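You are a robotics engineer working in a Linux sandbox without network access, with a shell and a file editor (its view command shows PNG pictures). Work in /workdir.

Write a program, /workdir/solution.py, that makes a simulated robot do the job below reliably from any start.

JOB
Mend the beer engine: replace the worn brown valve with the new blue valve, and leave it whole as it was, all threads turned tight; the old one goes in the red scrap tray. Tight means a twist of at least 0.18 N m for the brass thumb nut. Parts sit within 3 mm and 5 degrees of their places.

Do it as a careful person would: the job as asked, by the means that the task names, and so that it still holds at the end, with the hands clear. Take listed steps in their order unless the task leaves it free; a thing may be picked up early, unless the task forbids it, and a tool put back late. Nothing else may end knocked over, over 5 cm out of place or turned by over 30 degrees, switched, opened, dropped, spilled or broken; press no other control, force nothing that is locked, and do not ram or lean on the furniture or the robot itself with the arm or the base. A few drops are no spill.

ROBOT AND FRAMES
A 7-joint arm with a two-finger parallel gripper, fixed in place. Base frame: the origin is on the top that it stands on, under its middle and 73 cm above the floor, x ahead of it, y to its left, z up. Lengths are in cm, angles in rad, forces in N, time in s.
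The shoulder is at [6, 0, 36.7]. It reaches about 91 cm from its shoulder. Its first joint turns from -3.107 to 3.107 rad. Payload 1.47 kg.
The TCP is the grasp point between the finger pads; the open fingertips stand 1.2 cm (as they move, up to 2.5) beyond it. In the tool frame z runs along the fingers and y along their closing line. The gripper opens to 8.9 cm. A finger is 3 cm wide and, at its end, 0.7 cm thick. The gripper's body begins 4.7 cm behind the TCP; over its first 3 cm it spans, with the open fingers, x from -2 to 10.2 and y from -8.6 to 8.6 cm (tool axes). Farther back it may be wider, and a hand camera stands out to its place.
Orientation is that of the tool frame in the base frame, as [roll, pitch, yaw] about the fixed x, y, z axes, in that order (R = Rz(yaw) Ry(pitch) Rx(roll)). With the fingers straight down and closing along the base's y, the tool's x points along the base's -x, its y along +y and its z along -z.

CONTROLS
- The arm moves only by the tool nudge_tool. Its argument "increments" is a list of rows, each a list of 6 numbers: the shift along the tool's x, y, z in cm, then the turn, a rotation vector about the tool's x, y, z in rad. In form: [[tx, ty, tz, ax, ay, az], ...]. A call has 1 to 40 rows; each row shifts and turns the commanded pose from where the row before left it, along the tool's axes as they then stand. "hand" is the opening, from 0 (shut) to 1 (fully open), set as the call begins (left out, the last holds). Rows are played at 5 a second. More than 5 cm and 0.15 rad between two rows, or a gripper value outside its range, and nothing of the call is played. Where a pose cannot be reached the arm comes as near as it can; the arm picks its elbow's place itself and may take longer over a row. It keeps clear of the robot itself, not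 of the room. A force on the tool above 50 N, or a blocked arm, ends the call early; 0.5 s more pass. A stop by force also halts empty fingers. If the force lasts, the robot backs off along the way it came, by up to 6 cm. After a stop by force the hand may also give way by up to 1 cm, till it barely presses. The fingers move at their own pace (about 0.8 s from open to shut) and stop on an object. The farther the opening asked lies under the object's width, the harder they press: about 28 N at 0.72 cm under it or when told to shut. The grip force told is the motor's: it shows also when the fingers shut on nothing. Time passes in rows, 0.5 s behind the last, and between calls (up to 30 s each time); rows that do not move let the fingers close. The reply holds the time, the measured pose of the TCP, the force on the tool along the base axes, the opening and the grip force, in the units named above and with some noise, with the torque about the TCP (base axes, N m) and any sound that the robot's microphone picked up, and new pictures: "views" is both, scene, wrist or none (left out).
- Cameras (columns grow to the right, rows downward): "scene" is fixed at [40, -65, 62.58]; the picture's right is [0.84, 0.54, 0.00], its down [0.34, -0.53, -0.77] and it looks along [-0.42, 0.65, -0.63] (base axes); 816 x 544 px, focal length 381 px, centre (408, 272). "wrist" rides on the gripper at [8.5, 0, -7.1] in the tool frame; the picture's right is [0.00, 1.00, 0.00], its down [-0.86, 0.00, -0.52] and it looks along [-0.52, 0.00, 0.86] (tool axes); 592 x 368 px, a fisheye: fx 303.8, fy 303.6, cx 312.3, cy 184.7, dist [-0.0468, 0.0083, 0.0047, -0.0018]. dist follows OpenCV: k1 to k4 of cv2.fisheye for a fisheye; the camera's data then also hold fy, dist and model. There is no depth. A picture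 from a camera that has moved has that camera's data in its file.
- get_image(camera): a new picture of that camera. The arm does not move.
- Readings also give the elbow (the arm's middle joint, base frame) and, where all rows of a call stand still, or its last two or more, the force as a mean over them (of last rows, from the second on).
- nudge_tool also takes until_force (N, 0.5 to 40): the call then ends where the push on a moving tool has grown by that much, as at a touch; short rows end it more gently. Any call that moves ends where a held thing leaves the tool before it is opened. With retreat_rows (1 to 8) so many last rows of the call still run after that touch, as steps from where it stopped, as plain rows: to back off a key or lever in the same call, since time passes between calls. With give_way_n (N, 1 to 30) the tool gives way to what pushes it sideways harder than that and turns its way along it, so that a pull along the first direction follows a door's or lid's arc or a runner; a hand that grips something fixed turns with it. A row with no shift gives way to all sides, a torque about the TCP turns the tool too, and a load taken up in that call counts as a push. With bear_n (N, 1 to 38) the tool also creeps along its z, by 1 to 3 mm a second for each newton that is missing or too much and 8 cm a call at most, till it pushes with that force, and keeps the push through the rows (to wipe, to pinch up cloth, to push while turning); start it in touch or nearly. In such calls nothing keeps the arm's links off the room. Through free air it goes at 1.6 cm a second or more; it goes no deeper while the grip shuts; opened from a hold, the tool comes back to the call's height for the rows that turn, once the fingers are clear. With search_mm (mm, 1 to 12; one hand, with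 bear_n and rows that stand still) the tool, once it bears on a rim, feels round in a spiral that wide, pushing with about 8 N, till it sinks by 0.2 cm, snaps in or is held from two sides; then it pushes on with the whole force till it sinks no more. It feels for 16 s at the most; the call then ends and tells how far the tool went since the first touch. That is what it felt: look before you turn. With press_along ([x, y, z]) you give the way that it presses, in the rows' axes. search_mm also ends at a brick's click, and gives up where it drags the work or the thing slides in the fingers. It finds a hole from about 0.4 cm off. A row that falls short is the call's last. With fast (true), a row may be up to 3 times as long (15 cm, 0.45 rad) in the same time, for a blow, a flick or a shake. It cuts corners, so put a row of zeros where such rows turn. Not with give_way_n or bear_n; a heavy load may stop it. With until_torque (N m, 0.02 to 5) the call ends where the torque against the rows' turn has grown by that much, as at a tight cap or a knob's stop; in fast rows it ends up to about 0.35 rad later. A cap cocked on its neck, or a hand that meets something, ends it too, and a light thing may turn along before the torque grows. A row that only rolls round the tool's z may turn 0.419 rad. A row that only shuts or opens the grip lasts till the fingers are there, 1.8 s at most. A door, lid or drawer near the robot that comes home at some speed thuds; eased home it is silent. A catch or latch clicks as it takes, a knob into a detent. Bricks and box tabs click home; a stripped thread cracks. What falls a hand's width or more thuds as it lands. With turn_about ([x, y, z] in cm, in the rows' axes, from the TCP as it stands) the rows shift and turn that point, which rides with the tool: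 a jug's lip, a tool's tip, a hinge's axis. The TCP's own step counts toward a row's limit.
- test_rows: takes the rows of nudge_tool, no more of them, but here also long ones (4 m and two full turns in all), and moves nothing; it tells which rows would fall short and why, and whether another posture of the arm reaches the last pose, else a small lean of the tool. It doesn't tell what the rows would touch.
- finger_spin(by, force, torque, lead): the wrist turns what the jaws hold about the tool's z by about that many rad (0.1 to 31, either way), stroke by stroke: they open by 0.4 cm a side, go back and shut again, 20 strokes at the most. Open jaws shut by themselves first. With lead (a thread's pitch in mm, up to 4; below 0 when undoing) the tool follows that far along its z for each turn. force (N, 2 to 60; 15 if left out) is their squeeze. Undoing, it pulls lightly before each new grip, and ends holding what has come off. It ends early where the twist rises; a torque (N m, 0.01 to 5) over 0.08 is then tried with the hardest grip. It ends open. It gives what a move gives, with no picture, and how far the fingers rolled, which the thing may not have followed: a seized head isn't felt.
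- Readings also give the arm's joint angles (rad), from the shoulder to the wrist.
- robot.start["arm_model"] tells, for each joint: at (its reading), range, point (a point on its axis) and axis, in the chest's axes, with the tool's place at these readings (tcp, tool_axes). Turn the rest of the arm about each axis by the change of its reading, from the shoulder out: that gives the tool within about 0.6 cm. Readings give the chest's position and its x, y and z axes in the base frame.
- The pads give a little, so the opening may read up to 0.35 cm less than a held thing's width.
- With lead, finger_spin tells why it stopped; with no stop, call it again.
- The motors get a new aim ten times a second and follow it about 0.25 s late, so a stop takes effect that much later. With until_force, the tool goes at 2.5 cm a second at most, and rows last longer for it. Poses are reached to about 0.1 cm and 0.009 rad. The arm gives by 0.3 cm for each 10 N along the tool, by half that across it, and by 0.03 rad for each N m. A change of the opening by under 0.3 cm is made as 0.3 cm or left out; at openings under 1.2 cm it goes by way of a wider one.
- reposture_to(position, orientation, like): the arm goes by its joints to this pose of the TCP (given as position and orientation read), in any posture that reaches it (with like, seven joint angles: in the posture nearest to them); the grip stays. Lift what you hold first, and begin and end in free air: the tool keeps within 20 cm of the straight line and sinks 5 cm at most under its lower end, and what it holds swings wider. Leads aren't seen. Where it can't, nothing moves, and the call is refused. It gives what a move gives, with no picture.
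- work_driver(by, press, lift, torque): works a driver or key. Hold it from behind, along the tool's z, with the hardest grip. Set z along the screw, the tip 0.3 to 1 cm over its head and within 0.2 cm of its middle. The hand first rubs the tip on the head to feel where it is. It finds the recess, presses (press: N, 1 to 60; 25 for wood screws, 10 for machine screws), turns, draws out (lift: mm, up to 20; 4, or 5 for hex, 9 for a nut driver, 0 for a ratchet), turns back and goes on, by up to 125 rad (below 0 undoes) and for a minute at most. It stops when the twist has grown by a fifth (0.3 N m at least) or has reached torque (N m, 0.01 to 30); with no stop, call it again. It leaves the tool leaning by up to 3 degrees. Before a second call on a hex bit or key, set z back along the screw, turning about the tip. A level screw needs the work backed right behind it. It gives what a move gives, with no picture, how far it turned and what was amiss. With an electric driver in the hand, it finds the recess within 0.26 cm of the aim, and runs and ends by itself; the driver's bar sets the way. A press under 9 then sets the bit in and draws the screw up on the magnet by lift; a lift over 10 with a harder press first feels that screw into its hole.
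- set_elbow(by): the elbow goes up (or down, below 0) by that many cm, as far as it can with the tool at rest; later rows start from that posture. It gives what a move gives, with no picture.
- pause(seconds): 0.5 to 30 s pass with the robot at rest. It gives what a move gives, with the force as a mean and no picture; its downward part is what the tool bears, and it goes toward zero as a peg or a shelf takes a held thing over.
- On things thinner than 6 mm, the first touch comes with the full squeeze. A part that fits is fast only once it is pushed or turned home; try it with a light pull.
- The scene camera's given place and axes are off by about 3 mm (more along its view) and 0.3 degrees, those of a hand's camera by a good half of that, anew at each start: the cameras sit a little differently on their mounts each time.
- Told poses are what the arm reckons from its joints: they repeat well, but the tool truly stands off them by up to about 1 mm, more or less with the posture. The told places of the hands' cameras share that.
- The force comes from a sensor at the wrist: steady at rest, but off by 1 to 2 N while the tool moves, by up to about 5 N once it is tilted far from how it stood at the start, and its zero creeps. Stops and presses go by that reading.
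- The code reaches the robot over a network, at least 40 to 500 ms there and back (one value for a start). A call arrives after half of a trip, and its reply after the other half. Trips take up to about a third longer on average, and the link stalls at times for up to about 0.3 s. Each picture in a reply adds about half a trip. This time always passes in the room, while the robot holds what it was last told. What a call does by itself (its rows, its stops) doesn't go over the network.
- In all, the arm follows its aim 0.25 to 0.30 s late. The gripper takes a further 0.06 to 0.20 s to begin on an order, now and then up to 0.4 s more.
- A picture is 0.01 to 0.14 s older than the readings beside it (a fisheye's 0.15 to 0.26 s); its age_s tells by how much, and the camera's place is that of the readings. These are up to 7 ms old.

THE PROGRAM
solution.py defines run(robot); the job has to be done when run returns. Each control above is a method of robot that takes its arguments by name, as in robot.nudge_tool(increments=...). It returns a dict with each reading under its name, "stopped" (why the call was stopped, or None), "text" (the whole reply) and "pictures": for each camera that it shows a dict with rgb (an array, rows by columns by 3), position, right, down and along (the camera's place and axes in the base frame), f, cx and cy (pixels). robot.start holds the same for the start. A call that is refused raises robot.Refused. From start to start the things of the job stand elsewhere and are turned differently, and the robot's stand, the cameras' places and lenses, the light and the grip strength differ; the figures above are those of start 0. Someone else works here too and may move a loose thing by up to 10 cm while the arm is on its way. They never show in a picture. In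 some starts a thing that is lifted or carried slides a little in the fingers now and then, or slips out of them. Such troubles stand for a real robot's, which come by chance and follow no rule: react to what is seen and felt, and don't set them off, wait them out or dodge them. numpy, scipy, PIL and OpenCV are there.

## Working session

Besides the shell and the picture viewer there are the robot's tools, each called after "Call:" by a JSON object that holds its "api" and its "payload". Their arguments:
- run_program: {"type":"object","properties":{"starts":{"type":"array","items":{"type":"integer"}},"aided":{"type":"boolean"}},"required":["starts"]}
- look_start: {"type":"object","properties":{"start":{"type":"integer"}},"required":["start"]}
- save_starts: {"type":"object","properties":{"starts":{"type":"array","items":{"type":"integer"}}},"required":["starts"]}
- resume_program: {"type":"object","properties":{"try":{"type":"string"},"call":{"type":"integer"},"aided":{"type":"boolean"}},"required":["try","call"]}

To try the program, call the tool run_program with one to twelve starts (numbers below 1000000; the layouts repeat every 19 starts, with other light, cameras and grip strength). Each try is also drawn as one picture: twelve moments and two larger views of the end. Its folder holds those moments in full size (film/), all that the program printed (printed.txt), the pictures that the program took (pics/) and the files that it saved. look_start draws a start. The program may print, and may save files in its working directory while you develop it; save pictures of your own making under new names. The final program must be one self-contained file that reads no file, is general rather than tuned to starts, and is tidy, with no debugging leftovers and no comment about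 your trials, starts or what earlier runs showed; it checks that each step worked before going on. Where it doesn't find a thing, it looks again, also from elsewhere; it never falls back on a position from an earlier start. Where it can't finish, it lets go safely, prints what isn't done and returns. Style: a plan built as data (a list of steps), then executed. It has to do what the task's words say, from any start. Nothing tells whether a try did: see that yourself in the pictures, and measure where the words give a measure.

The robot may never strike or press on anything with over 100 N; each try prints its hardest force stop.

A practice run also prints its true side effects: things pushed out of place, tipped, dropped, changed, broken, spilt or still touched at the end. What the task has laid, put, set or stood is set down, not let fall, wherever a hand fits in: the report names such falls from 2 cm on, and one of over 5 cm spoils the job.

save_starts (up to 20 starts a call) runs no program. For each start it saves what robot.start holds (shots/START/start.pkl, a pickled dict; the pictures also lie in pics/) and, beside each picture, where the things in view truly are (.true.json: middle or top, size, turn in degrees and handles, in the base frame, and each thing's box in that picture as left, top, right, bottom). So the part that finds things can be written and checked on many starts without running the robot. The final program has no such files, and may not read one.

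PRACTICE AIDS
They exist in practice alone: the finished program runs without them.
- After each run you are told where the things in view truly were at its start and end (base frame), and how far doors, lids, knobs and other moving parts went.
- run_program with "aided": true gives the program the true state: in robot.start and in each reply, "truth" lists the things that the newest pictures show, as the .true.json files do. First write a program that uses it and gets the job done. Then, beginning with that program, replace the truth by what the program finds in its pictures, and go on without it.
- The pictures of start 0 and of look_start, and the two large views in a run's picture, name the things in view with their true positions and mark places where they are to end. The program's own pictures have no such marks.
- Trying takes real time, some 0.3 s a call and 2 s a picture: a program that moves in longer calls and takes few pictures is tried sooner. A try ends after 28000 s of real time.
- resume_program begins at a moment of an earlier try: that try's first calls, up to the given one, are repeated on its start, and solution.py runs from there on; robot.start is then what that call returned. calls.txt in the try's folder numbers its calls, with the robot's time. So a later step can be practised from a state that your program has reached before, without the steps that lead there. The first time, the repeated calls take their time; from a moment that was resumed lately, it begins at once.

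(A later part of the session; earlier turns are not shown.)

```bash
cd /workdir && cat src/ORDER && wc -l src/*.py && cat build.py
```

```text
parts view fit bench arm job
  220 src/arm.py
  131 src/bench.py
   56 src/dev.py
  236 src/fit.py
   72 src/head.py
 1051 src/job.py
   72 src/parts.py
  117 src/view.py
 1955 total
import sys,re,base64,zlib,pickle
dev='final' not in sys.argv
parts=['head']+(['dev'] if dev else [])+open('/workdir/src/ORDER').read().split()
s=''.join(open(f'/workdir/src/{p}.py').read() for p in parts)
if not dev: s=''.join(l for l in s.splitlines(True) if not l.rstrip().endswith('#D'))
if 'resume' in sys.argv:
    raw=open(f'/workdir/runs/{sys.argv[2]}/state_{sys.argv[3]}.bin','rb').read()
    s=s.replace('RESUME = None','RESUME = %r'%base64.b64encode(raw).decode()); print('call',pickle.loads(zlib.decompress(raw))['n'])
if 'tail' in sys.argv: s+='\n'+open(sys.argv[sys.argv.index('tail')+1]).read()
s=re.sub(r'\n{4,}','\n\n\n',s)
compile(s,'s','exec'); open('/workdir/solution.py','w').write(s); print(len(s.splitlines()),'lines')
```

```bash
cd /workdir && cat src/head.py src/dev.py src/parts.py src/view.py
```

```text
"""Mend the beer engine: take it apart, change the valve, and build it up again.

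Lengths are in cm, angles in rad, forces in N. Places are in the robot's base frame, whose z = 0 is
the bench top. The engine's own frame has its origin under the barrel and x along the tie rods.
"""
from contextlib import suppress
from dataclasses import dataclass, replace
from functools import cache, cached_property
from itertools import product

import cv2
import numpy as np
from scipy import ndimage
from scipy.optimize import least_squares
from scipy.spatial import KDTree
from scipy.spatial.transform import Rotation

UP = np.array([0.0, 0.0, 1.0])

ROD_X = 4.6                     # the tie rods stand this far from the engine's middle
ROD_TOP = 12.8
BLOCK_TOP = 2.2                 # of the block that the barrel stands on
NUT_TOP = 12.9
NUT_RESTS = 12.0                # height of the foot of a nut that lies loose on its thread
PITCH = 0.1                     # of the tie rods' thread
LEAFLET_WIDTH = 42.0
LEAFLET_LEAN = 0.44             # it leans back by at least this much
SHOULDER = np.array([6.0, 0.0, 0.0])
STAND = (-13.5, 14.0, -13.2, 21.6, 10.0)    # the robot's own stand: from x, to x, from y, to y, top
MAST = np.array([-10.0, 17.0, 0.0])         # on the stand


class Trouble(Exception):
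    """A step that cannot be finished."""


def wrap(angle):
    return (angle + np.pi) % (2 * np.pi) - np.pi


def heading(angle):
    """Level unit vector(s) at this angle from the x axis."""
    return np.stack([np.cos(angle), np.sin(angle), np.zeros_like(angle, dtype=float)], -1)


def bearing(vector):
    return float(np.arctan2(vector[1], vector[0]))


def turn(vector):
    return Rotation.from_rotvec(vector).as_matrix()


def unit(vectors):
    return vectors / np.maximum(np.linalg.norm(vectors, axis=-1, keepdims=True), 1e-9)


def at_height(place, z):
    return np.array([place[0], place[1], z], float)


def apart(a, b):
    """Level distance between two places."""
    return float(np.hypot(a[0] - b[0], a[1] - b[1]))


def lattice(centre, half, step, z=0.0):
    """A level square grid of points, indexed [x, y]."""
    ticks = np.arange(-round(half / step), round(half / step) + 1) * step
    x, y = np.meshgrid(centre[0] + ticks, centre[1] + ticks, indexing="ij")
    return np.stack([x, y, np.full_like(x, z)], -1)


import pickle, time
STATE = {'n': 0, 'clock': 0, 'truth': [], 'last': None}
def fmt(a):
    if isinstance(a, (list, tuple)): return '(' + ' '.join(fmt(x) for x in a) + ')'
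    if isinstance(a, np.ndarray): return '[' + ' '.join('%.2f' % x if abs(x) > 0.02 or x == 0 else '%.3f' % x for x in a.ravel()) + ']'
    if isinstance(a, float): return '%.2f' % a
    return str(a)
def note(*a):
    with open('log.txt', 'a') as f: f.write('%d %.0fs ' % (STATE['n'], STATE['clock']) + ' '.join(fmt(x) for x in a) + '\n')
NAMES = {'near nut': 'brass thumb nut', 'far nut': 'brass thumb nut', 'barrel': 'clear barrel', 'old valve': 'worn brown valve', 'new valve': 'blue valve', 'tray': 'red scrap tray'}
def true_thing(name, near):
    ts = [t for t in STATE['truth'] if t['name'] == NAMES.get(name, name)]
    return min(ts, key=lambda t: np.linalg.norm(np.array(t['centre']) - near[:3])) if ts else None
def truth(name, pose):
    t = true_thing(name, pose)
    return 'T(%.2f %.2f z%.1f t%s y%s)' % (t['centre'][0] - pose[0], t['centre'][1] - pose[1], t['foot_top_z'][0], t.get('tilt'), t['yaw']) if t else ''
def truth_in_hand(name):
    r = STATE['last']; p = np.array(r['position']); t = true_thing(name, p)
    if not t: return ''
    R = Rotation.from_euler('xyz', r['orientation']).as_matrix()
    return 'H' + fmt((np.array([*t['centre'][:2], t['foot_top_z'][0]]) - p) @ R) + 't%s' % t.get('tilt')
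class Logged:
    def __init__(s, robot):
        s.r = robot; s.start = robot.start; s.Refused = robot.Refused; STATE['truth'] = robot.start.get('truth', []); STATE['last'] = robot.start; s.prev = {}
    def __getattr__(s, name):
        def call(**k):
            r = getattr(s.r, name)(**k); STATE['n'] += 1
            if 'position' in r: STATE['last'] = r; STATE['clock'] = r['clock']
            if r.get('truth'):
                STATE['truth'] = r['truth']
            d = {x: y for x, y in r.items() if x != 'pictures'}; d['call'] = (name, k); d['n'] = STATE['n']
            with open('log.pkl', 'ab') as f: pickle.dump(d, f)
            for l in r['text'].split('\n'):
                if 'heard' in l or ('reach' in l and name != 'test_rows') or (r.get('stopped') and l.startswith('stopped') and not any(u in k for u in ('until_force', 'until_torque'))): note('!!', l[:150])
            return r
        return call

RESUME = None
def save_state(job, index):
    import zlib
    b = job.bench and {k: v for k, v in vars(job.bench).items() if k not in ('cells',)}
    if b: b['room'], b['inland'] = (np.round(np.minimum(b[k], 12) * 8).astype(np.uint8) for k in ('room', 'inland')); b['fixtures'] = b['fixtures'].astype(np.float32)
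    plain = {k: v for k, v in vars(job).items() if k not in ('robot', 'arm', 'bench', 'things', 'views', 'hold')}
    d = dict(n=STATE['n'], index=index, plain=plain, bench=b, mount=job.arm.mount, aim=(job.arm.aim, job.arm.aim_axes),
             things={n: ([k for k, v in globals().items() if v is t.kind][0], {a: b for a, b in vars(t).items() if a not in ('name', 'kind')}) for n, t in job.things.items()})
    open('state_%d.bin' % index, 'wb').write(zlib.compress(pickle.dumps(d)))
def load_state(job):
    import zlib, base64
    if RESUME is None: return 0
    d = pickle.loads(zlib.decompress(base64.b64decode(RESUME)))
    vars(job).update(d['plain']); job.arm.mount = d['mount']; job.arm.aim, job.arm.aim_axes = d['aim']; STATE['n'] = d['n']
    job.things = {n: Thing(n, globals()[k], **rest) for n, (k, rest) in d['things'].items()}
    b = job.bench = Bench.__new__(Bench); vars(b).update(d['bench']); b.cells = lattice([0, 0], b.HALF, b.CELL)
    b.room, b.inland = b.room / 8, b.inland / 8
    return d['index']

# ---------------------------------------------------------------- the parts

@dataclass(frozen=True)
class Kind:
    """What a part is like. Heights count from its foot."""
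    height: float
    radius: float               # of its footprint
    width: float = 0.0          # between the jaws
    grip: float = 0.0           # height of the TCP when it is held
    opening: float = 0.0        # of the jaws on the way to it
    squeeze: float = 0.0        # opening asked for in holding it
    home: float = 0.0           # height of its foot in the engine
    free: float = 0.0           # height of its foot once it is clear of its seat
    body: tuple = ()            # the cylinders that it is made of: (radius, from z, to z)
    slab: tuple = ()            # a block that it is made of: (half length, half width, top)
    rings: tuple = ()           # round edges that show well when it stands: (x, radius, z)
    flanks: tuple = ()          # the cylinders' sides that show well then: (radius, from z, to z)
    more_rings: tuple = ()      # its other round edges
    rests: tuple = (0.0,)       # the tilts at which it can come to rest
    on_side: float = np.pi / 2  # its tilt when it is laid down
    clear: bool = False         # lying down, it shows only as a greenish patch
    paint: tuple = ()           # a coloured band on top: (colour, radius, z)

    @property
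    def bulk(self):
        return self.slab[0] if self.slab else self.radius

    @property
    def size(self):
        return max(self.height, 2 * self.bulk)

    @property
    def whole(self):
        """The same with every edge in its outline, for making it out however it lies."""
        return replace(self, rings=self.rings + self.more_rings, flanks=self.body, more_rings=())


NUT = Kind(height=1.5, radius=1.4, width=2.77, grip=2.68, opening=3.8, squeeze=2.45, home=11.4, free=13.3,
           body=((0.68, 0, 0.5), (1.38, 0.5, 1.5)), rings=((0, 1.36, 1.5), (0, 0.33, 1.5)),
           more_rings=((0, 1.36, 0.5), (0, 0.68, 0.5), (0, 0.68, 0), (0, 0.33, 0)),
           rests=(0.0, np.pi / 2, np.pi, 0.66), paint=("brass", 0.85, 1.5))
PLATE = Kind(height=2.4, radius=2.8, width=5.6, grip=2.4, opening=7.0, squeeze=5.0, home=10.2, free=15.1,
             body=((1.27, 1.2, 2.4),), slab=(6.0, 2.8, 1.2),
             rings=((0, 1.27, 2.4), (0, 0.67, 2.4), (0, 1.27, 1.2), (ROD_X, 0.38, 1.2), (-ROD_X, 0.38, 1.2)),
             more_rings=((0, 0.67, 0), (ROD_X, 0.38, 0), (-ROD_X, 0.38, 0)), rests=(0.0, np.pi / 2, np.pi))
PISTON = Kind(height=11.5, radius=2.35, width=1.2, grip=10.0, opening=3.2, squeeze=0.0, home=2.9, free=10.9,
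              body=((2.35, 0, 2.6), (0.6, 2.6, 11.5)), rings=((0, 0.55, 11.5), (0, 2.35, 2.6)),
              flanks=((0.6, 4.0, 11.2),), more_rings=((0, 2.35, 0), (0, 2.35, 1.05), (0, 2.35, 1.55)),
              rests=(0.0, 0.25, 1.76), on_side=1.76)
BARREL = Kind(height=8.0, radius=2.8, width=5.6, grip=6.8, opening=7.2, squeeze=5.0, home=2.2, free=3.7,
              body=((2.8, 0, 8.0),), rings=((0, 2.8, 8.0), (0, 2.4, 8.0)), flanks=((2.8, 1.0, 7.5),),
              more_rings=((0, 2.8, 0), (0, 2.4, 0)), rests=(0.0, 0.3, np.pi / 2), clear=True)
NEW_VALVE = Kind(height=2.4, radius=1.2, width=2.36, grip=3.5, opening=3.6, squeeze=0.0, home=2.0, free=3.6,
                 body=((1.19, 0, 2.4),), rings=((0, 1.19, 2.4), (0, 0.74, 2.4)), flanks=((1.19, 0.9, 2.3),),
                 more_rings=((0, 1.19, 0), (0, 1.19, 0.33), (0, 1.19, 0.55)), rests=(0.0, np.pi / 2, np.pi),
                 paint=("blue", 0.96, 2.4))
OLD_VALVE = replace(NEW_VALVE, paint=("brown", 0.96, 2.4))
VALVES = (OLD_VALVE, NEW_VALVE)
TRAY = Kind(height=2.8, radius=5.0, slab=(6.0, 5.0, 2.8), paint=("red", 3.0, 1.5))
TRAY_FLOOR = 0.4


@dataclass(eq=False)
class Thing:
    """A loose thing. `pose` is None while it is in the hand or lost; `last` is where it was before that."""
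    name: str
    kind: Kind
    pose: np.ndarray = None
    last: np.ndarray = None
    failed: tuple = ()          # grips that did not get hold of it: (place, axes)


# ---------------------------------------------------------------- pictures

def sample(image, pixels):
    """Bilinear values of an image at pixel places; zero outside it."""
    flat = pixels.reshape(-1, 2).astype(np.float32)
    count = len(flat)
    flat = np.pad(flat, ((0, -count % 1024), (0, 0))).reshape(-1, 1024, 2)
    values = cv2.remap(image, flat, None, cv2.INTER_LINEAR)
    return values.reshape(-1, *image.shape[2:])[:count].reshape(pixels.shape[:-1] + image.shape[2:])


def blur(image, sigma):
    return cv2.GaussianBlur(image, (0, 0), sigma)


def tint(rgb, colour):
    """How strongly pixels show a colour, from 0 to 1, whatever their brightness."""
    r, g, b = np.moveaxis(rgb, -1, 0)
    top = np.maximum(np.maximum(r, g), b) + 0.04
    if colour == "brass":
        value = (np.minimum(r, g) - b - 0.7 * np.maximum(0.72 * r - g, 0) - 2 * np.maximum(g - 1.05 * r, 0)) / top * 2.2
    elif colour == "brown":
        value = np.minimum(2.0 * (r - b), 12.0 * (g - 0.85 * b - 0.15 * r)) / top
    elif colour == "blue":
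        value = ((b - r) / top - 0.2) * 3.0 * (b > g)
    else:
        value = ((r - g) / top - 0.3) * 4.0 * (g - b < 0.35 * (r - b))
    return np.clip(value, 0, 1).astype(np.float32)


class View:
    """A picture and its camera. `mount` is the camera's shift and turn off its told place, in its own axes."""

    def __init__(self, picture, mount=None):
        self.picture = picture
        self.rgb = picture["rgb"].astype(np.float32) / 255
        self.remount(np.zeros(6) if mount is None else mount)
        self.soft, self._edges = blur(self.rgb, 0.6), {}

    def remount(self, mount):
        told = np.array([self.picture[name] for name in ("right", "down", "along")], float)
        self.mount = mount
        self.eye = np.array(self.picture["position"], float) + mount[:3] @ told
        self.axes = turn(mount[3:]).T @ told

    def project(self, points):
        lens = self.picture
        x, y, z = np.moveaxis((points - self.eye) @ self.axes.T, -1, 0)
        if "dist" in lens:
            off = np.maximum(np.hypot(x, y), 1e-9)
            angle = np.minimum(np.arctan2(off, z), 1.4)
            scale = angle * np.polyval([*lens["dist"][::-1], 1.0], angle * angle) / off
        else:
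            scale = 1 / np.maximum(z, 1e-3)
        return np.stack([lens["cx"] + lens["f"] * x * scale,
                         lens["cy"] + lens.get("fy", lens["f"]) * y * scale], -1)

    def inside(self, pixels, border=3):
        rows, columns = self.rgb.shape[:2]
        u, v = pixels[..., 0], pixels[..., 1]
        within = (u > border) & (u < columns - 1 - border) & (v > border) & (v < rows - 1 - border)
        if "dist" in self.picture:
            within &= np.hypot(u - self.picture["cx"], v - self.picture["cy"]) < 0.95 * self.picture["f"]
        return within

    def colours(self, points):
        return sample(self.rgb, self.project(points))

    def scale(self, point):
        """Pixels per cm at a point."""
        return self.picture["f"] / np.linalg.norm(point - self.eye)

    @cached_property
    def greenness(self):
        """The same view in grey, bright where it is greener than usual."""
        r, g, b = np.moveaxis(np.log(blur(self.rgb, 1.6) + 0.02), -1, 0)
        green = g - (r + b) / 2
        grey = 255 * np.clip(0.3 + 6 * (green - np.median(green)), 0.1, 0.7)
        return View({**self.picture, "rgb": np.dstack([grey] * 3)}, self.mount)

    def edges(self, grain):
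        """For each pixel the edge's direction, as a doubled angle, with a length that levels off at 1."""
        if grain not in self._edges:
            soft = blur(np.sqrt(self.rgb + 0.01), grain)
            gx, gy = (cv2.Sobel(soft, cv2.CV_32F, dx, 1 - dx) / 8 for dx in (1, 0))
            xx, yy, xy = (gx * gx).mean(-1), (gy * gy).mean(-1), (gx * gy).mean(-1)
            floor = max((0.006 / grain) ** 2, 4 * float(np.median(xx + yy)))
            self._edges[grain] = np.stack([xx - yy, 2 * xy], -1) / (xx + yy + floor)[..., None]
        return self._edges[grain]


def engine_guesses(views, centre, half, count=3):
    """Likely places of the engine, best first, as (place, yaw): two brass spots with the dark gland between."""
    step = 0.33
    points = lattice(centre, half, step, NUT_TOP - 0.5)
    best, turns = np.zeros(points.shape[:2]), np.zeros(points.shape[:2])
    for view in views:
        pixels = view.project(points)
        rgb = sample(blur(view.rgb, 0.7), pixels)
        brass = tint(rgb, "brass")
        spots = np.sqrt(np.clip(blur(brass, 0.6 / step) - blur(brass, 2.0 / step), 0, 1)) * view.inside(pixels)
        light = np.log(rgb.mean(-1) + 0.03)
        dark = np.clip(blur(light, 2.0 / step) - blur(light, 0.7 / step), 0, 0.3)
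        for yaw in np.arange(0, np.pi, np.pi / 36):
            arm = heading(yaw)[:2] * ROD_X / step
            ends = [ndimage.shift(spots, side * arm, order=1) for side in (1, -1)]
            score = np.minimum(*ends) * (0.15 + dark) * np.clip(1 - 1.5 * spots, 0, 1)
            turns[score > best] = yaw
            best = np.maximum(best, score)
    guesses = []
    for _ in range(count):
        cell = np.unravel_index(np.argmax(best), best.shape)
        guesses.append((at_height(points[cell], 0), turns[cell]))
        best[np.linalg.norm(points - points[cell], axis=-1) < 6] = 0
    return guesses
```

```bash
cd /workdir && cat src/fit.py src/bench.py
```

```text
# ---------------------------------------------------------------- finding parts by their outlines
# A pose is [x, y, z of the foot, yaw, lean about x, lean about y].

def pose_at(place, z, yaw=0.0):
    return np.array([place[0], place[1], z, yaw, 0.0, 0.0])


def axes_of(pose):
    return turn([pose[4], pose[5], 0]) @ turn([0, 0, pose[3]])


def pose_of(place, axes):
    lean = heading(bearing(axes[:, 2]) + np.pi / 2) * np.arccos(np.clip(axes[2, 2], -1, 1))
    return np.array([*place, bearing((turn(-lean) @ axes)[:, 0]), *lean[:2]])


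def stands(pose):
    return np.hypot(*pose[4:]) < 0.25


def placed(points, pose):
    return points @ axes_of(pose).T + pose[:3]


def middle(kind, pose):
    return placed(kind.height / 2 * UP, pose)


def within(kind, points, depth):
    """Which points, in a part's own axes, lie at least so deep inside it."""
    x, y, z = np.moveaxis(points, -1, 0)
    inside = [(np.hypot(x, y) < radius - depth) & (z > low + depth) & (z < high - depth) for radius, low, high in kind.body]
    if kind.slab:
        inside.append((points < np.subtract(kind.slab, depth)).all(-1) & (points > [depth - kind.slab[0], depth - kind.slab[1], depth]).all(-1))
    return np.any(inside, axis=0)


def is_patch(kind, pose):
    return kind.clear and abs(axes_of(pose)[2, 2]) < 0.75


def outline(kind, pose, eye, rim_only=False):
    """Points on the part's visible edges and the edges' directions, in the part's own axes."""
    eye = (eye - pose[:3]) @ axes_of(pose)
    points, along = [], []

    def line(start, end, count):
        points.append(np.linspace(start, end, count))
        along.append(np.tile(unit(np.subtract(end, start)), (count, 1)))

    for x, radius, z in kind.rings:
        angles = np.linspace(0, 2 * np.pi, 24 if radius < 0.7 else 48, endpoint=False)
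        points.append(radius * heading(angles) + [x, 0, z])
        along.append(heading(angles + np.pi / 2))
    for radius, low, high in kind.flanks:
        half_seen = np.arccos(min(radius / max(np.hypot(*eye[:2]), 1e-6), 1))
        for side in (1, -1):
            foot = radius * heading(bearing(eye) + side * half_seen)
            line(foot + low * UP, foot + high * UP, int(3 * (high - low)) + 2)
    if kind.slab:
        x, y, z = kind.slab * np.array([1, 1, eye[2] > 0])
        for side in (1, -1):
            line([0.3 - x, side * y, z], [x - 0.3, side * y, z], 30)
            line([side * x, 0.3 - y, z], [side * x, y - 0.3, z], 16)
    points, along = np.concatenate(points), np.concatenate(along)
    steps = np.outer([1, -1] if rim_only else [1], np.geomspace(0.15, 6, 9)).reshape(-1, 1)
    seen = ~within(kind, points[:, None] + unit(eye - points)[:, None] * steps, 0.03).any(1)
    return points[seen], along[seen]


def edge_normals(view, points, along):
    pixels = view.project(points)
    run = unit(view.project(points + 0.02 * along) - pixels)
    return pixels, np.stack([-run[..., 1], run[..., 0]], -1)


def painted(view, colour, points):
    """How strongly the picture shows a colour at points; brass may glare white."""
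    rgb = view.colours(points)
    return np.maximum(tint(rgb, colour), 0.5 * (rgb[..., :2].min(-1) > 0.93) * (colour == "brass"))


def patch_likeness(view, kind, pose, shifts, grain):
    """For each shift of a clear part's pose, how much of its rim is greener within than without."""
    centre, view = middle(kind, pose), view.greenness
    rim = placed(outline(kind, pose, view.eye, rim_only=True)[0][::3], pose) - centre
    inner, outer = (view.project(centre + shifts[:, None] + (1 + 0.06 * side * (1 + grain)) * rim) for side in (-1, 1))
    step = sample(view.soft, inner)[..., 0] - sample(view.soft, outer)[..., 0]
    return 0.8 * (np.clip(10 * step, -0.5, 1) * view.inside(outer)).mean(1)


def likeness(view, kind, pose, shifts=np.zeros((1, 3)), grain=1):
    """For each shift of the pose, how much of the part's outline and colour the picture shows there: 0 to 1."""
    if is_patch(kind, pose):
        return patch_likeness(view, kind, pose, shifts, grain)
    points, along = outline(kind, pose, view.eye)
    if not kind.more_rings and kind.body:
        _, spread = np.unique(view.project(placed(points, pose)) // (3 * grain), axis=0, return_index=True)
        points, along = points[spread], along[spread]
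    pixels, normals = edge_normals(view, placed(points, pose) + shifts[:, None], along @ axes_of(pose).T)
    edges = sample(view.edges(grain), pixels)
    nx, ny = normals[..., 0], normals[..., 1]
    agree = (edges[..., 0] * (nx * nx - ny * ny) + edges[..., 1] * 2 * nx * ny) * view.inside(pixels)
    score = np.maximum(agree, -0.3).mean(1)
    if kind.paint:
        colour, radius, z = kind.paint
        if not stands(pose):
            radius, z = 0.4 * kind.radius, kind.height * (1 + axes_of(pose)[2, 2]) / 2
        band = placed(radius * heading(np.arange(12) * np.pi / 6) + z * UP, pose)
        score *= np.clip(0.3 + 1.4 * painted(view, colour, band + shifts[:, None]).mean(1), 0, 1)
    return 0.6 * score + 0.5 * patch_likeness(view, kind, pose, shifts, grain) if kind.clear and not kind.more_rings else score


def edge_misses(view, kind, pose, reach, free):
    """For the outline's points: pixels to the nearest edge, its strength, and how the pose's free numbers move them."""
    view = view.greenness if is_patch(kind, pose) else view
    points, along = outline(kind, pose, view.eye, is_patch(kind, pose))
    pixels, normals = edge_normals(view, placed(points, pose), along @ axes_of(pose).T)
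    offsets = np.arange(-reach - 1, reach + 1.01, 0.25)
    profile = sample(view.soft, pixels[:, None] + offsets[:, None] * normals[:, None])
    slope = np.linalg.norm(ndimage.gaussian_filter1d(profile, 2.0, axis=1, order=1, mode="nearest"), axis=-1)
    inner = slope[:, 1:-1]
    crest = (inner >= slope[:, :-2]) & (inner > slope[:, 2:]) & (np.abs(offsets[1:-1]) <= reach)
    merit = crest * inner * np.exp(-0.5 * (offsets[1:-1] / reach) ** 2)
    rows, k = np.arange(len(points)), merit.argmax(1) + 1
    before, peak, after = slope[rows, k - 1], slope[rows, k], slope[rows, k + 1]
    found = offsets[k] + 0.125 * (before - after) / np.minimum(before - 2 * peak + after, -1e-9)
    seen = (merit.max(1) > 0) & view.inside(pixels)
    effect = [((view.project(placed(points, pose + 1e-3 * np.eye(6)[i])) - pixels) * normals).sum(1) * 1e3 for i in free]
    return np.where(seen, found, 0), seen * peak ** 2 / (peak ** 2 + 0.004 ** 2), np.stack(effect, 1)


def refine(views, kind, pose, slack, reaches=(4.0, 3.0, 2.0, 1.5, 1.5)):
    """Fits the outline to the pictures' edges. `slack` is how far each of the pose's numbers may be off."""
    start, pose, slack = pose, pose.copy(), np.asarray(slack, float)
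    free = np.flatnonzero(slack)
    for reach in reaches:
        found, strength, effect = map(np.concatenate, zip(*(edge_misses(view, kind, pose, reach, free) for view in views)))
        prior, step = np.diag(slack[free] ** -2.0), np.zeros(len(free))
        for _ in range(6):
            weight = strength / (1 + ((found - effect @ step) / (0.4 * reach)) ** 2) ** 2
            step = np.linalg.solve(effect.T @ (effect * weight[:, None]) + prior,
                                   effect.T @ (weight * found) + prior @ (start - pose)[free])
        pose[free] += step
    return pose


def locate(view, kind, pose, half):
    """The best place of a standing part within `half` of a pose, and its likeness."""
    step = 1.5 / view.scale(pose[:3] + kind.height * UP)
    shifts = lattice([0, 0], half, step).reshape(-1, 3)
    scores = np.concatenate([likeness(view, kind, pose, some) for some in np.array_split(shifts, len(shifts) // 4000 + 1)])
    pose = pose + np.r_[shifts[scores.argmax()], 0, 0, 0]
    pose = refine([view], kind, pose, [0.5, 0.5, 0, 0.2 if kind.slab else 0, 0, 0])
    return pose, float(likeness(view, kind, pose)[0])


def locate_turned(view, kind, pose, half):
    """Like `locate`, for a part that may also have been turned."""
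    if not kind.slab:
        return locate(view, kind, pose, half)
    turned = [pose + [0, 0, 0, yaw, 0, 0] for yaw in np.arange(-np.pi / 2, np.pi / 2, np.pi / 36)]
    shifts = lattice([0, 0], half, max(half / 8, 0.15)).reshape(-1, 3)
    return locate(view, kind, max(turned, key=lambda each: likeness(view, kind, each, shifts).max()), half)


def sightings(view, kind, centre, half):
    """Where the picture shows a standing thing of a coloured kind: (pose, likeness) for each patch of its colour."""
    colour, _, z = kind.paint
    step = kind.radius / 5
    points = lattice(centre, half, step, z)
    shown = blur(tint(view.colours(points), colour), 3.0)
    peaks = np.argwhere((shown == ndimage.maximum_filter(shown, 11)) & (shown > 0.2))
    peaks = sorted(map(tuple, peaks), key=lambda cell: -shown[cell])[:6]
    return [locate_turned(view, kind, pose_at(points[cell], 0), max(kind.radius * 0.7, 2.0)) for cell in peaks]


def resting(kind, place, axes):
    """The pose of a part that rests on a place with its middle over it."""
    pose = pose_of(np.zeros(3), axes)
    pose[:3] = place - at_height(middle(kind, pose), placed(shape(kind), pose)[:, 2].min())
    return pose


def attitudes(kind):
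    """The axes of a part in all the ways in which it can come to rest."""
    for tip in kind.rests:
        lying = np.sin(tip) > 0.1
        count = int(5 * kind.size * (np.sin(tip) if lying else 0.6 * bool(kind.slab))) + 1
        for yaw in np.linspace(0, 2 * np.pi if lying else np.pi, count, endpoint=False):
            yield turn(yaw * UP) @ turn([0, tip, 0])


def fallen_poses(views, kind, places, credit):
    """Likely (likeness, pose) of a part that has come to rest in some way on one of the places."""
    def agreed(pose, *args):
        return [0.25, 0.4, 0.35] @ np.sort([likeness(view, kind.whole, pose, *args) for view in views], 0)[-3:]

    guesses, centre = [], places.mean(0)
    for pose in (resting(kind, centre, axes) for axes in attitudes(kind)):
        scores = np.concatenate([agreed(pose, some - centre, 2) for some in np.array_split(places, len(places) // 3000 + 1)])
        for _ in range(4):
            best = scores.argmax()
            guess = pose + np.r_[places[best] - centre, 0, 0, 0]
            guesses.append((scores[best] * credit(guess), guess))
            scores[np.linalg.norm(places - places[best], axis=1) < 1.5] = -1
    poses = [refine(views, kind.whole, pose, [1, 1, 1, 0.3 * bool(kind.slab), 0.3, 0.3], (7, 5, 4, 3, 2, 1.5))
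             for _, pose in sorted(guesses, key=lambda guess: -guess[0])[:40]]
    return [(float(agreed(pose)[0]) * credit(pose), pose) for pose in poses]


def calibrate(close, far, nuts):
    """From views of the two nuts on the engine: the camera's mount and the nuts' places."""
    marks = []
    for view, noise in [(view, 0.3) for view in close] + [(view, 0.8) for view in far]:
        for which, nut in enumerate(nuts):
            pose, score = locate(view, NUT, pose_at(nut, NUT.home), 0.9)
            if score > 0.35:
                marks.append((view, noise, which, view.project(at_height(pose, NUT_TOP))))
    if len(marks) < 8:
        raise Trouble("the nuts cannot be made out from enough sides")

    def misses(x):
        for view in close + far:
            view.remount(x[:6])
        pixels = [(view.project(at_height(x[6 + 2 * which:], x[10])) - pixel) / noise for view, noise, which, pixel in marks]
        return np.r_[np.ravel(pixels), x[:3] / 0.3, x[3:6] / 0.005, (x[10] - NUT_TOP) / 0.03,
                     (apart(x[6:8], x[8:10]) - 2 * ROD_X) / 0.01]

    guess = np.r_[np.zeros(6), nuts[0][:2], nuts[1][:2], NUT_TOP]
    fit = least_squares(misses, guess, x_scale=[1, 1, 1, 0.02, 0.02, 0.02, 1, 1, 1, 1, 1], loss="soft_l1").x
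    note('calib', len(marks), np.sqrt(np.mean(misses(fit) ** 2)), fit[10])  #D
    misses(fit)
    return fit[:6], (fit[6:8], fit[8:10])


# ---------------------------------------------------------------- the bench

def box_points(x0, x1, y0, y1, z, step=0.8):
    """Points over a level rectangle."""
    x, y = np.meshgrid(*(np.linspace(a, b, int((b - a) / step) + 2) for a, b in ((x0, x1), (y0, y1))))
    return np.stack([x.ravel(), y.ravel(), np.full(x.size, z)], 1)


def disc_points(radius, z):
    rim = radius * heading(np.linspace(0, 2 * np.pi, int(radius * 8) + 4, endpoint=False))
    return np.concatenate([rim, rim / 2, [[0, 0, 0]]]) + z * UP


@cache
def shape(kind):
    """Points all over a thing, in its own axes."""
    points = [disc_points(radius, z) for radius, low, high in kind.body
              for z in np.linspace(low, high, int((high - low) / 2) + 2)]
    if kind is TRAY:
        x, y, z = kind.slab
        top = box_points(-x, x, -y, y, z, 0.4)
        points.append(top[(np.abs(top[:, 0]) > x - 0.5) | (np.abs(top[:, 1]) > y - 0.5)])
    elif kind.slab:
        x, y, z = kind.slab
        points += [box_points(-x, x, -y, y, z), box_points(-x, x, -y, y, 0, 6.0)]
    return np.concatenate(points)


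class Bench:
    """The engine's fixed frame, the leaflet and the bare bench round them, from a set of views."""
    CELL = 0.33
    HALF = 45.0

    def __init__(self, frame, views):
        self.frame = frame
        self.cells = lattice([0, 0], self.HALF, self.CELL)
        points = placed(self.cells, frame)
        logs = [np.log(blur(view.colours(points), 1.2) + 0.02) for view in views]
        open_views = [self._in_sight(view, points) for view in views]
        self.leaflet = self._find_leaflet(logs, open_views)
        bare = self._find_bare(logs, open_views, points)
        top = bare | self.behind_leaflet(self.cells) | (np.abs(self.cells[..., :2]) < [12.5, 8.5]).all(-1)
        self.room, self.inland = (ndimage.distance_transform_edt(np.pad(area, 1))[1:-1, 1:-1] * self.CELL
                                  for area in (bare, ndimage.binary_fill_holes(ndimage.binary_closing(top, iterations=4))))
        self.fixtures = np.concatenate([placed(self._engine_points(), frame), placed(self._leaflet_points(), frame),
                                        box_points(*STAND, 1.2), disc_points(4.0, 30.0) + MAST])

    def _in_sight(self, view, points):
        """Which cells a view shows that neither the engine nor the fingers hide."""
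        hidden = np.zeros(view.rgb.shape[:2], np.uint8)
        hidden[int(view.picture["cy"] + 0.12 * view.picture["f"]):] = 1
        for x, y, z in ((10.3, 6.3, 0.5), (6.5, 3.3, NUT_TOP), (1.0, 1.0, 14.7)):
            block = np.concatenate([box_points(-x, x, -y, y, level, 2.0) for level in (0, z)])
            hull = cv2.convexHull(view.project(placed(block, self.frame)).round().astype(np.int32))
            cv2.fillConvexPoly(hidden, hull, 1)
        pixels = view.project(points)
        return view.inside(pixels, 8) & (sample(hidden, pixels) == 0)

    def _find_leaflet(self, logs, open_views):
        """The leaflet's foot, where the bench gives way to something pale: (side, middle x, y at x = 0, slope)."""
        steps, counts = 0, 0
        for log, seen in zip(logs, open_views):
            both = np.roll(seen, 3, 1) & np.roll(seen, -3, 1)
            steps = steps + both * np.clip(np.roll(log[..., 2], -3, 1) - np.roll(log[..., 2], 3, 1), -0.5, 0.5)
            counts = counts + both
        steps, x = steps / np.maximum(counts, 1), self.cells[:, 0, 0]
        best, leaflet = 0.08, None
        for side in (1, -1):
            for slope in np.arange(-0.3, 0.301, 0.02):
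                for y in np.arange(7.0, 22.0, self.CELL):
                    columns = np.round((side * y + slope * x - x[0]) / self.CELL).astype(int)
                    along = ndimage.uniform_filter1d(side * steps[np.arange(len(x)), columns],
                                                     int(LEAFLET_WIDTH / self.CELL), mode="constant")
                    if along.max() > best:
                        best, leaflet = along.max(), (side, x[along.argmax()], side * y, slope)
        return leaflet

    def behind_leaflet(self, local):
        """Whether places in the engine's frame lie beyond the line of the leaflet's foot."""
        if self.leaflet is None:
            return np.zeros(local.shape[:-1], bool)
        side, _, y, slope = self.leaflet
        return side * (local[..., 1] - y - slope * local[..., 0]) > -0.5

    def _find_bare(self, logs, open_views, points):
        """Cells that some view shows as plain and of the bench's own colour."""
        beyond = np.maximum(np.abs(self.cells[..., 0]) - 10, np.abs(self.cells[..., 1]) - 6)
        near, bare = (beyond > 0.7) & (beyond < 5) & ~self.behind_leaflet(self.cells), False
        hues = [log - log.mean(-1, keepdims=True) for log in logs]
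        own = np.median(np.concatenate([hue[near & seen] for hue, seen in zip(hues, open_views)]), 0)
        for log, hue, seen in zip(logs, hues, open_views):
            rough = np.hypot(*np.gradient(log.mean(-1), self.CELL))
            bare = bare | (seen & (np.linalg.norm(hue - own, axis=-1) < 0.17) & (rough < 0.25))
        on_stand = (points[..., 0] < STAND[1] + 2) & (points[..., 1] > STAND[2] - 2) & (points[..., 1] < STAND[3] + 2)
        bare &= (beyond > 0.3) & ~self.behind_leaflet(self.cells) & ~on_stand
        patches, _ = ndimage.label(ndimage.binary_opening(bare, iterations=2))
        return np.isin(patches, np.unique(patches[near])) & (patches > 0)

    @staticmethod
    def _engine_points():
        return np.concatenate([box_points(-10, 10, -6, 6, 0.6), box_points(-6, 6, -3.1, 3.1, 2.2),
                               box_points(-0.5, 0.5, -6.3, 6.3, 1.9), disc_points(2.3, 2.9),
                               *(disc_points(0.3, ROD_TOP) + [side * ROD_X, 0, 0] for side in (1, -1))])

    def _leaflet_points(self):
        if self.leaflet is None:
            return np.zeros((0, 3))
        side, middle, y, slope = self.leaflet
        x, back, _ = box_points(middle - LEAFLET_WIDTH / 2 - 4, middle + LEAFLET_WIDTH / 2 + 4, 0, 13, 0).T
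        return np.stack([x, y + slope * x + side * back, back / np.tan(LEAFLET_LEAN) + 0.3], 1)

    def local(self, points):
        return (points - at_height(self.frame, 0)) @ axes_of(self.frame)

    def mark(self, place):
        """Notes that something stands at a place that was taken to be free."""
        self.fixtures = np.concatenate([self.fixtures, disc_points(1.0, 3.0) + at_height(place, 0)])

    def _read(self, chart, points):
        cells = (self.local(points)[..., :2] - self.cells[0, 0, :2]) / self.CELL
        return ndimage.map_coordinates(chart, np.moveaxis(cells, -1, 0), order=1)

    def room_at(self, points):
        """How far the bare bench goes on round these places."""
        return self._read(self.room, points)

    def edge_from(self, points):
        """How far these places are from where a thing might fall off the bench."""
        return self._read(self.inland, points)
```

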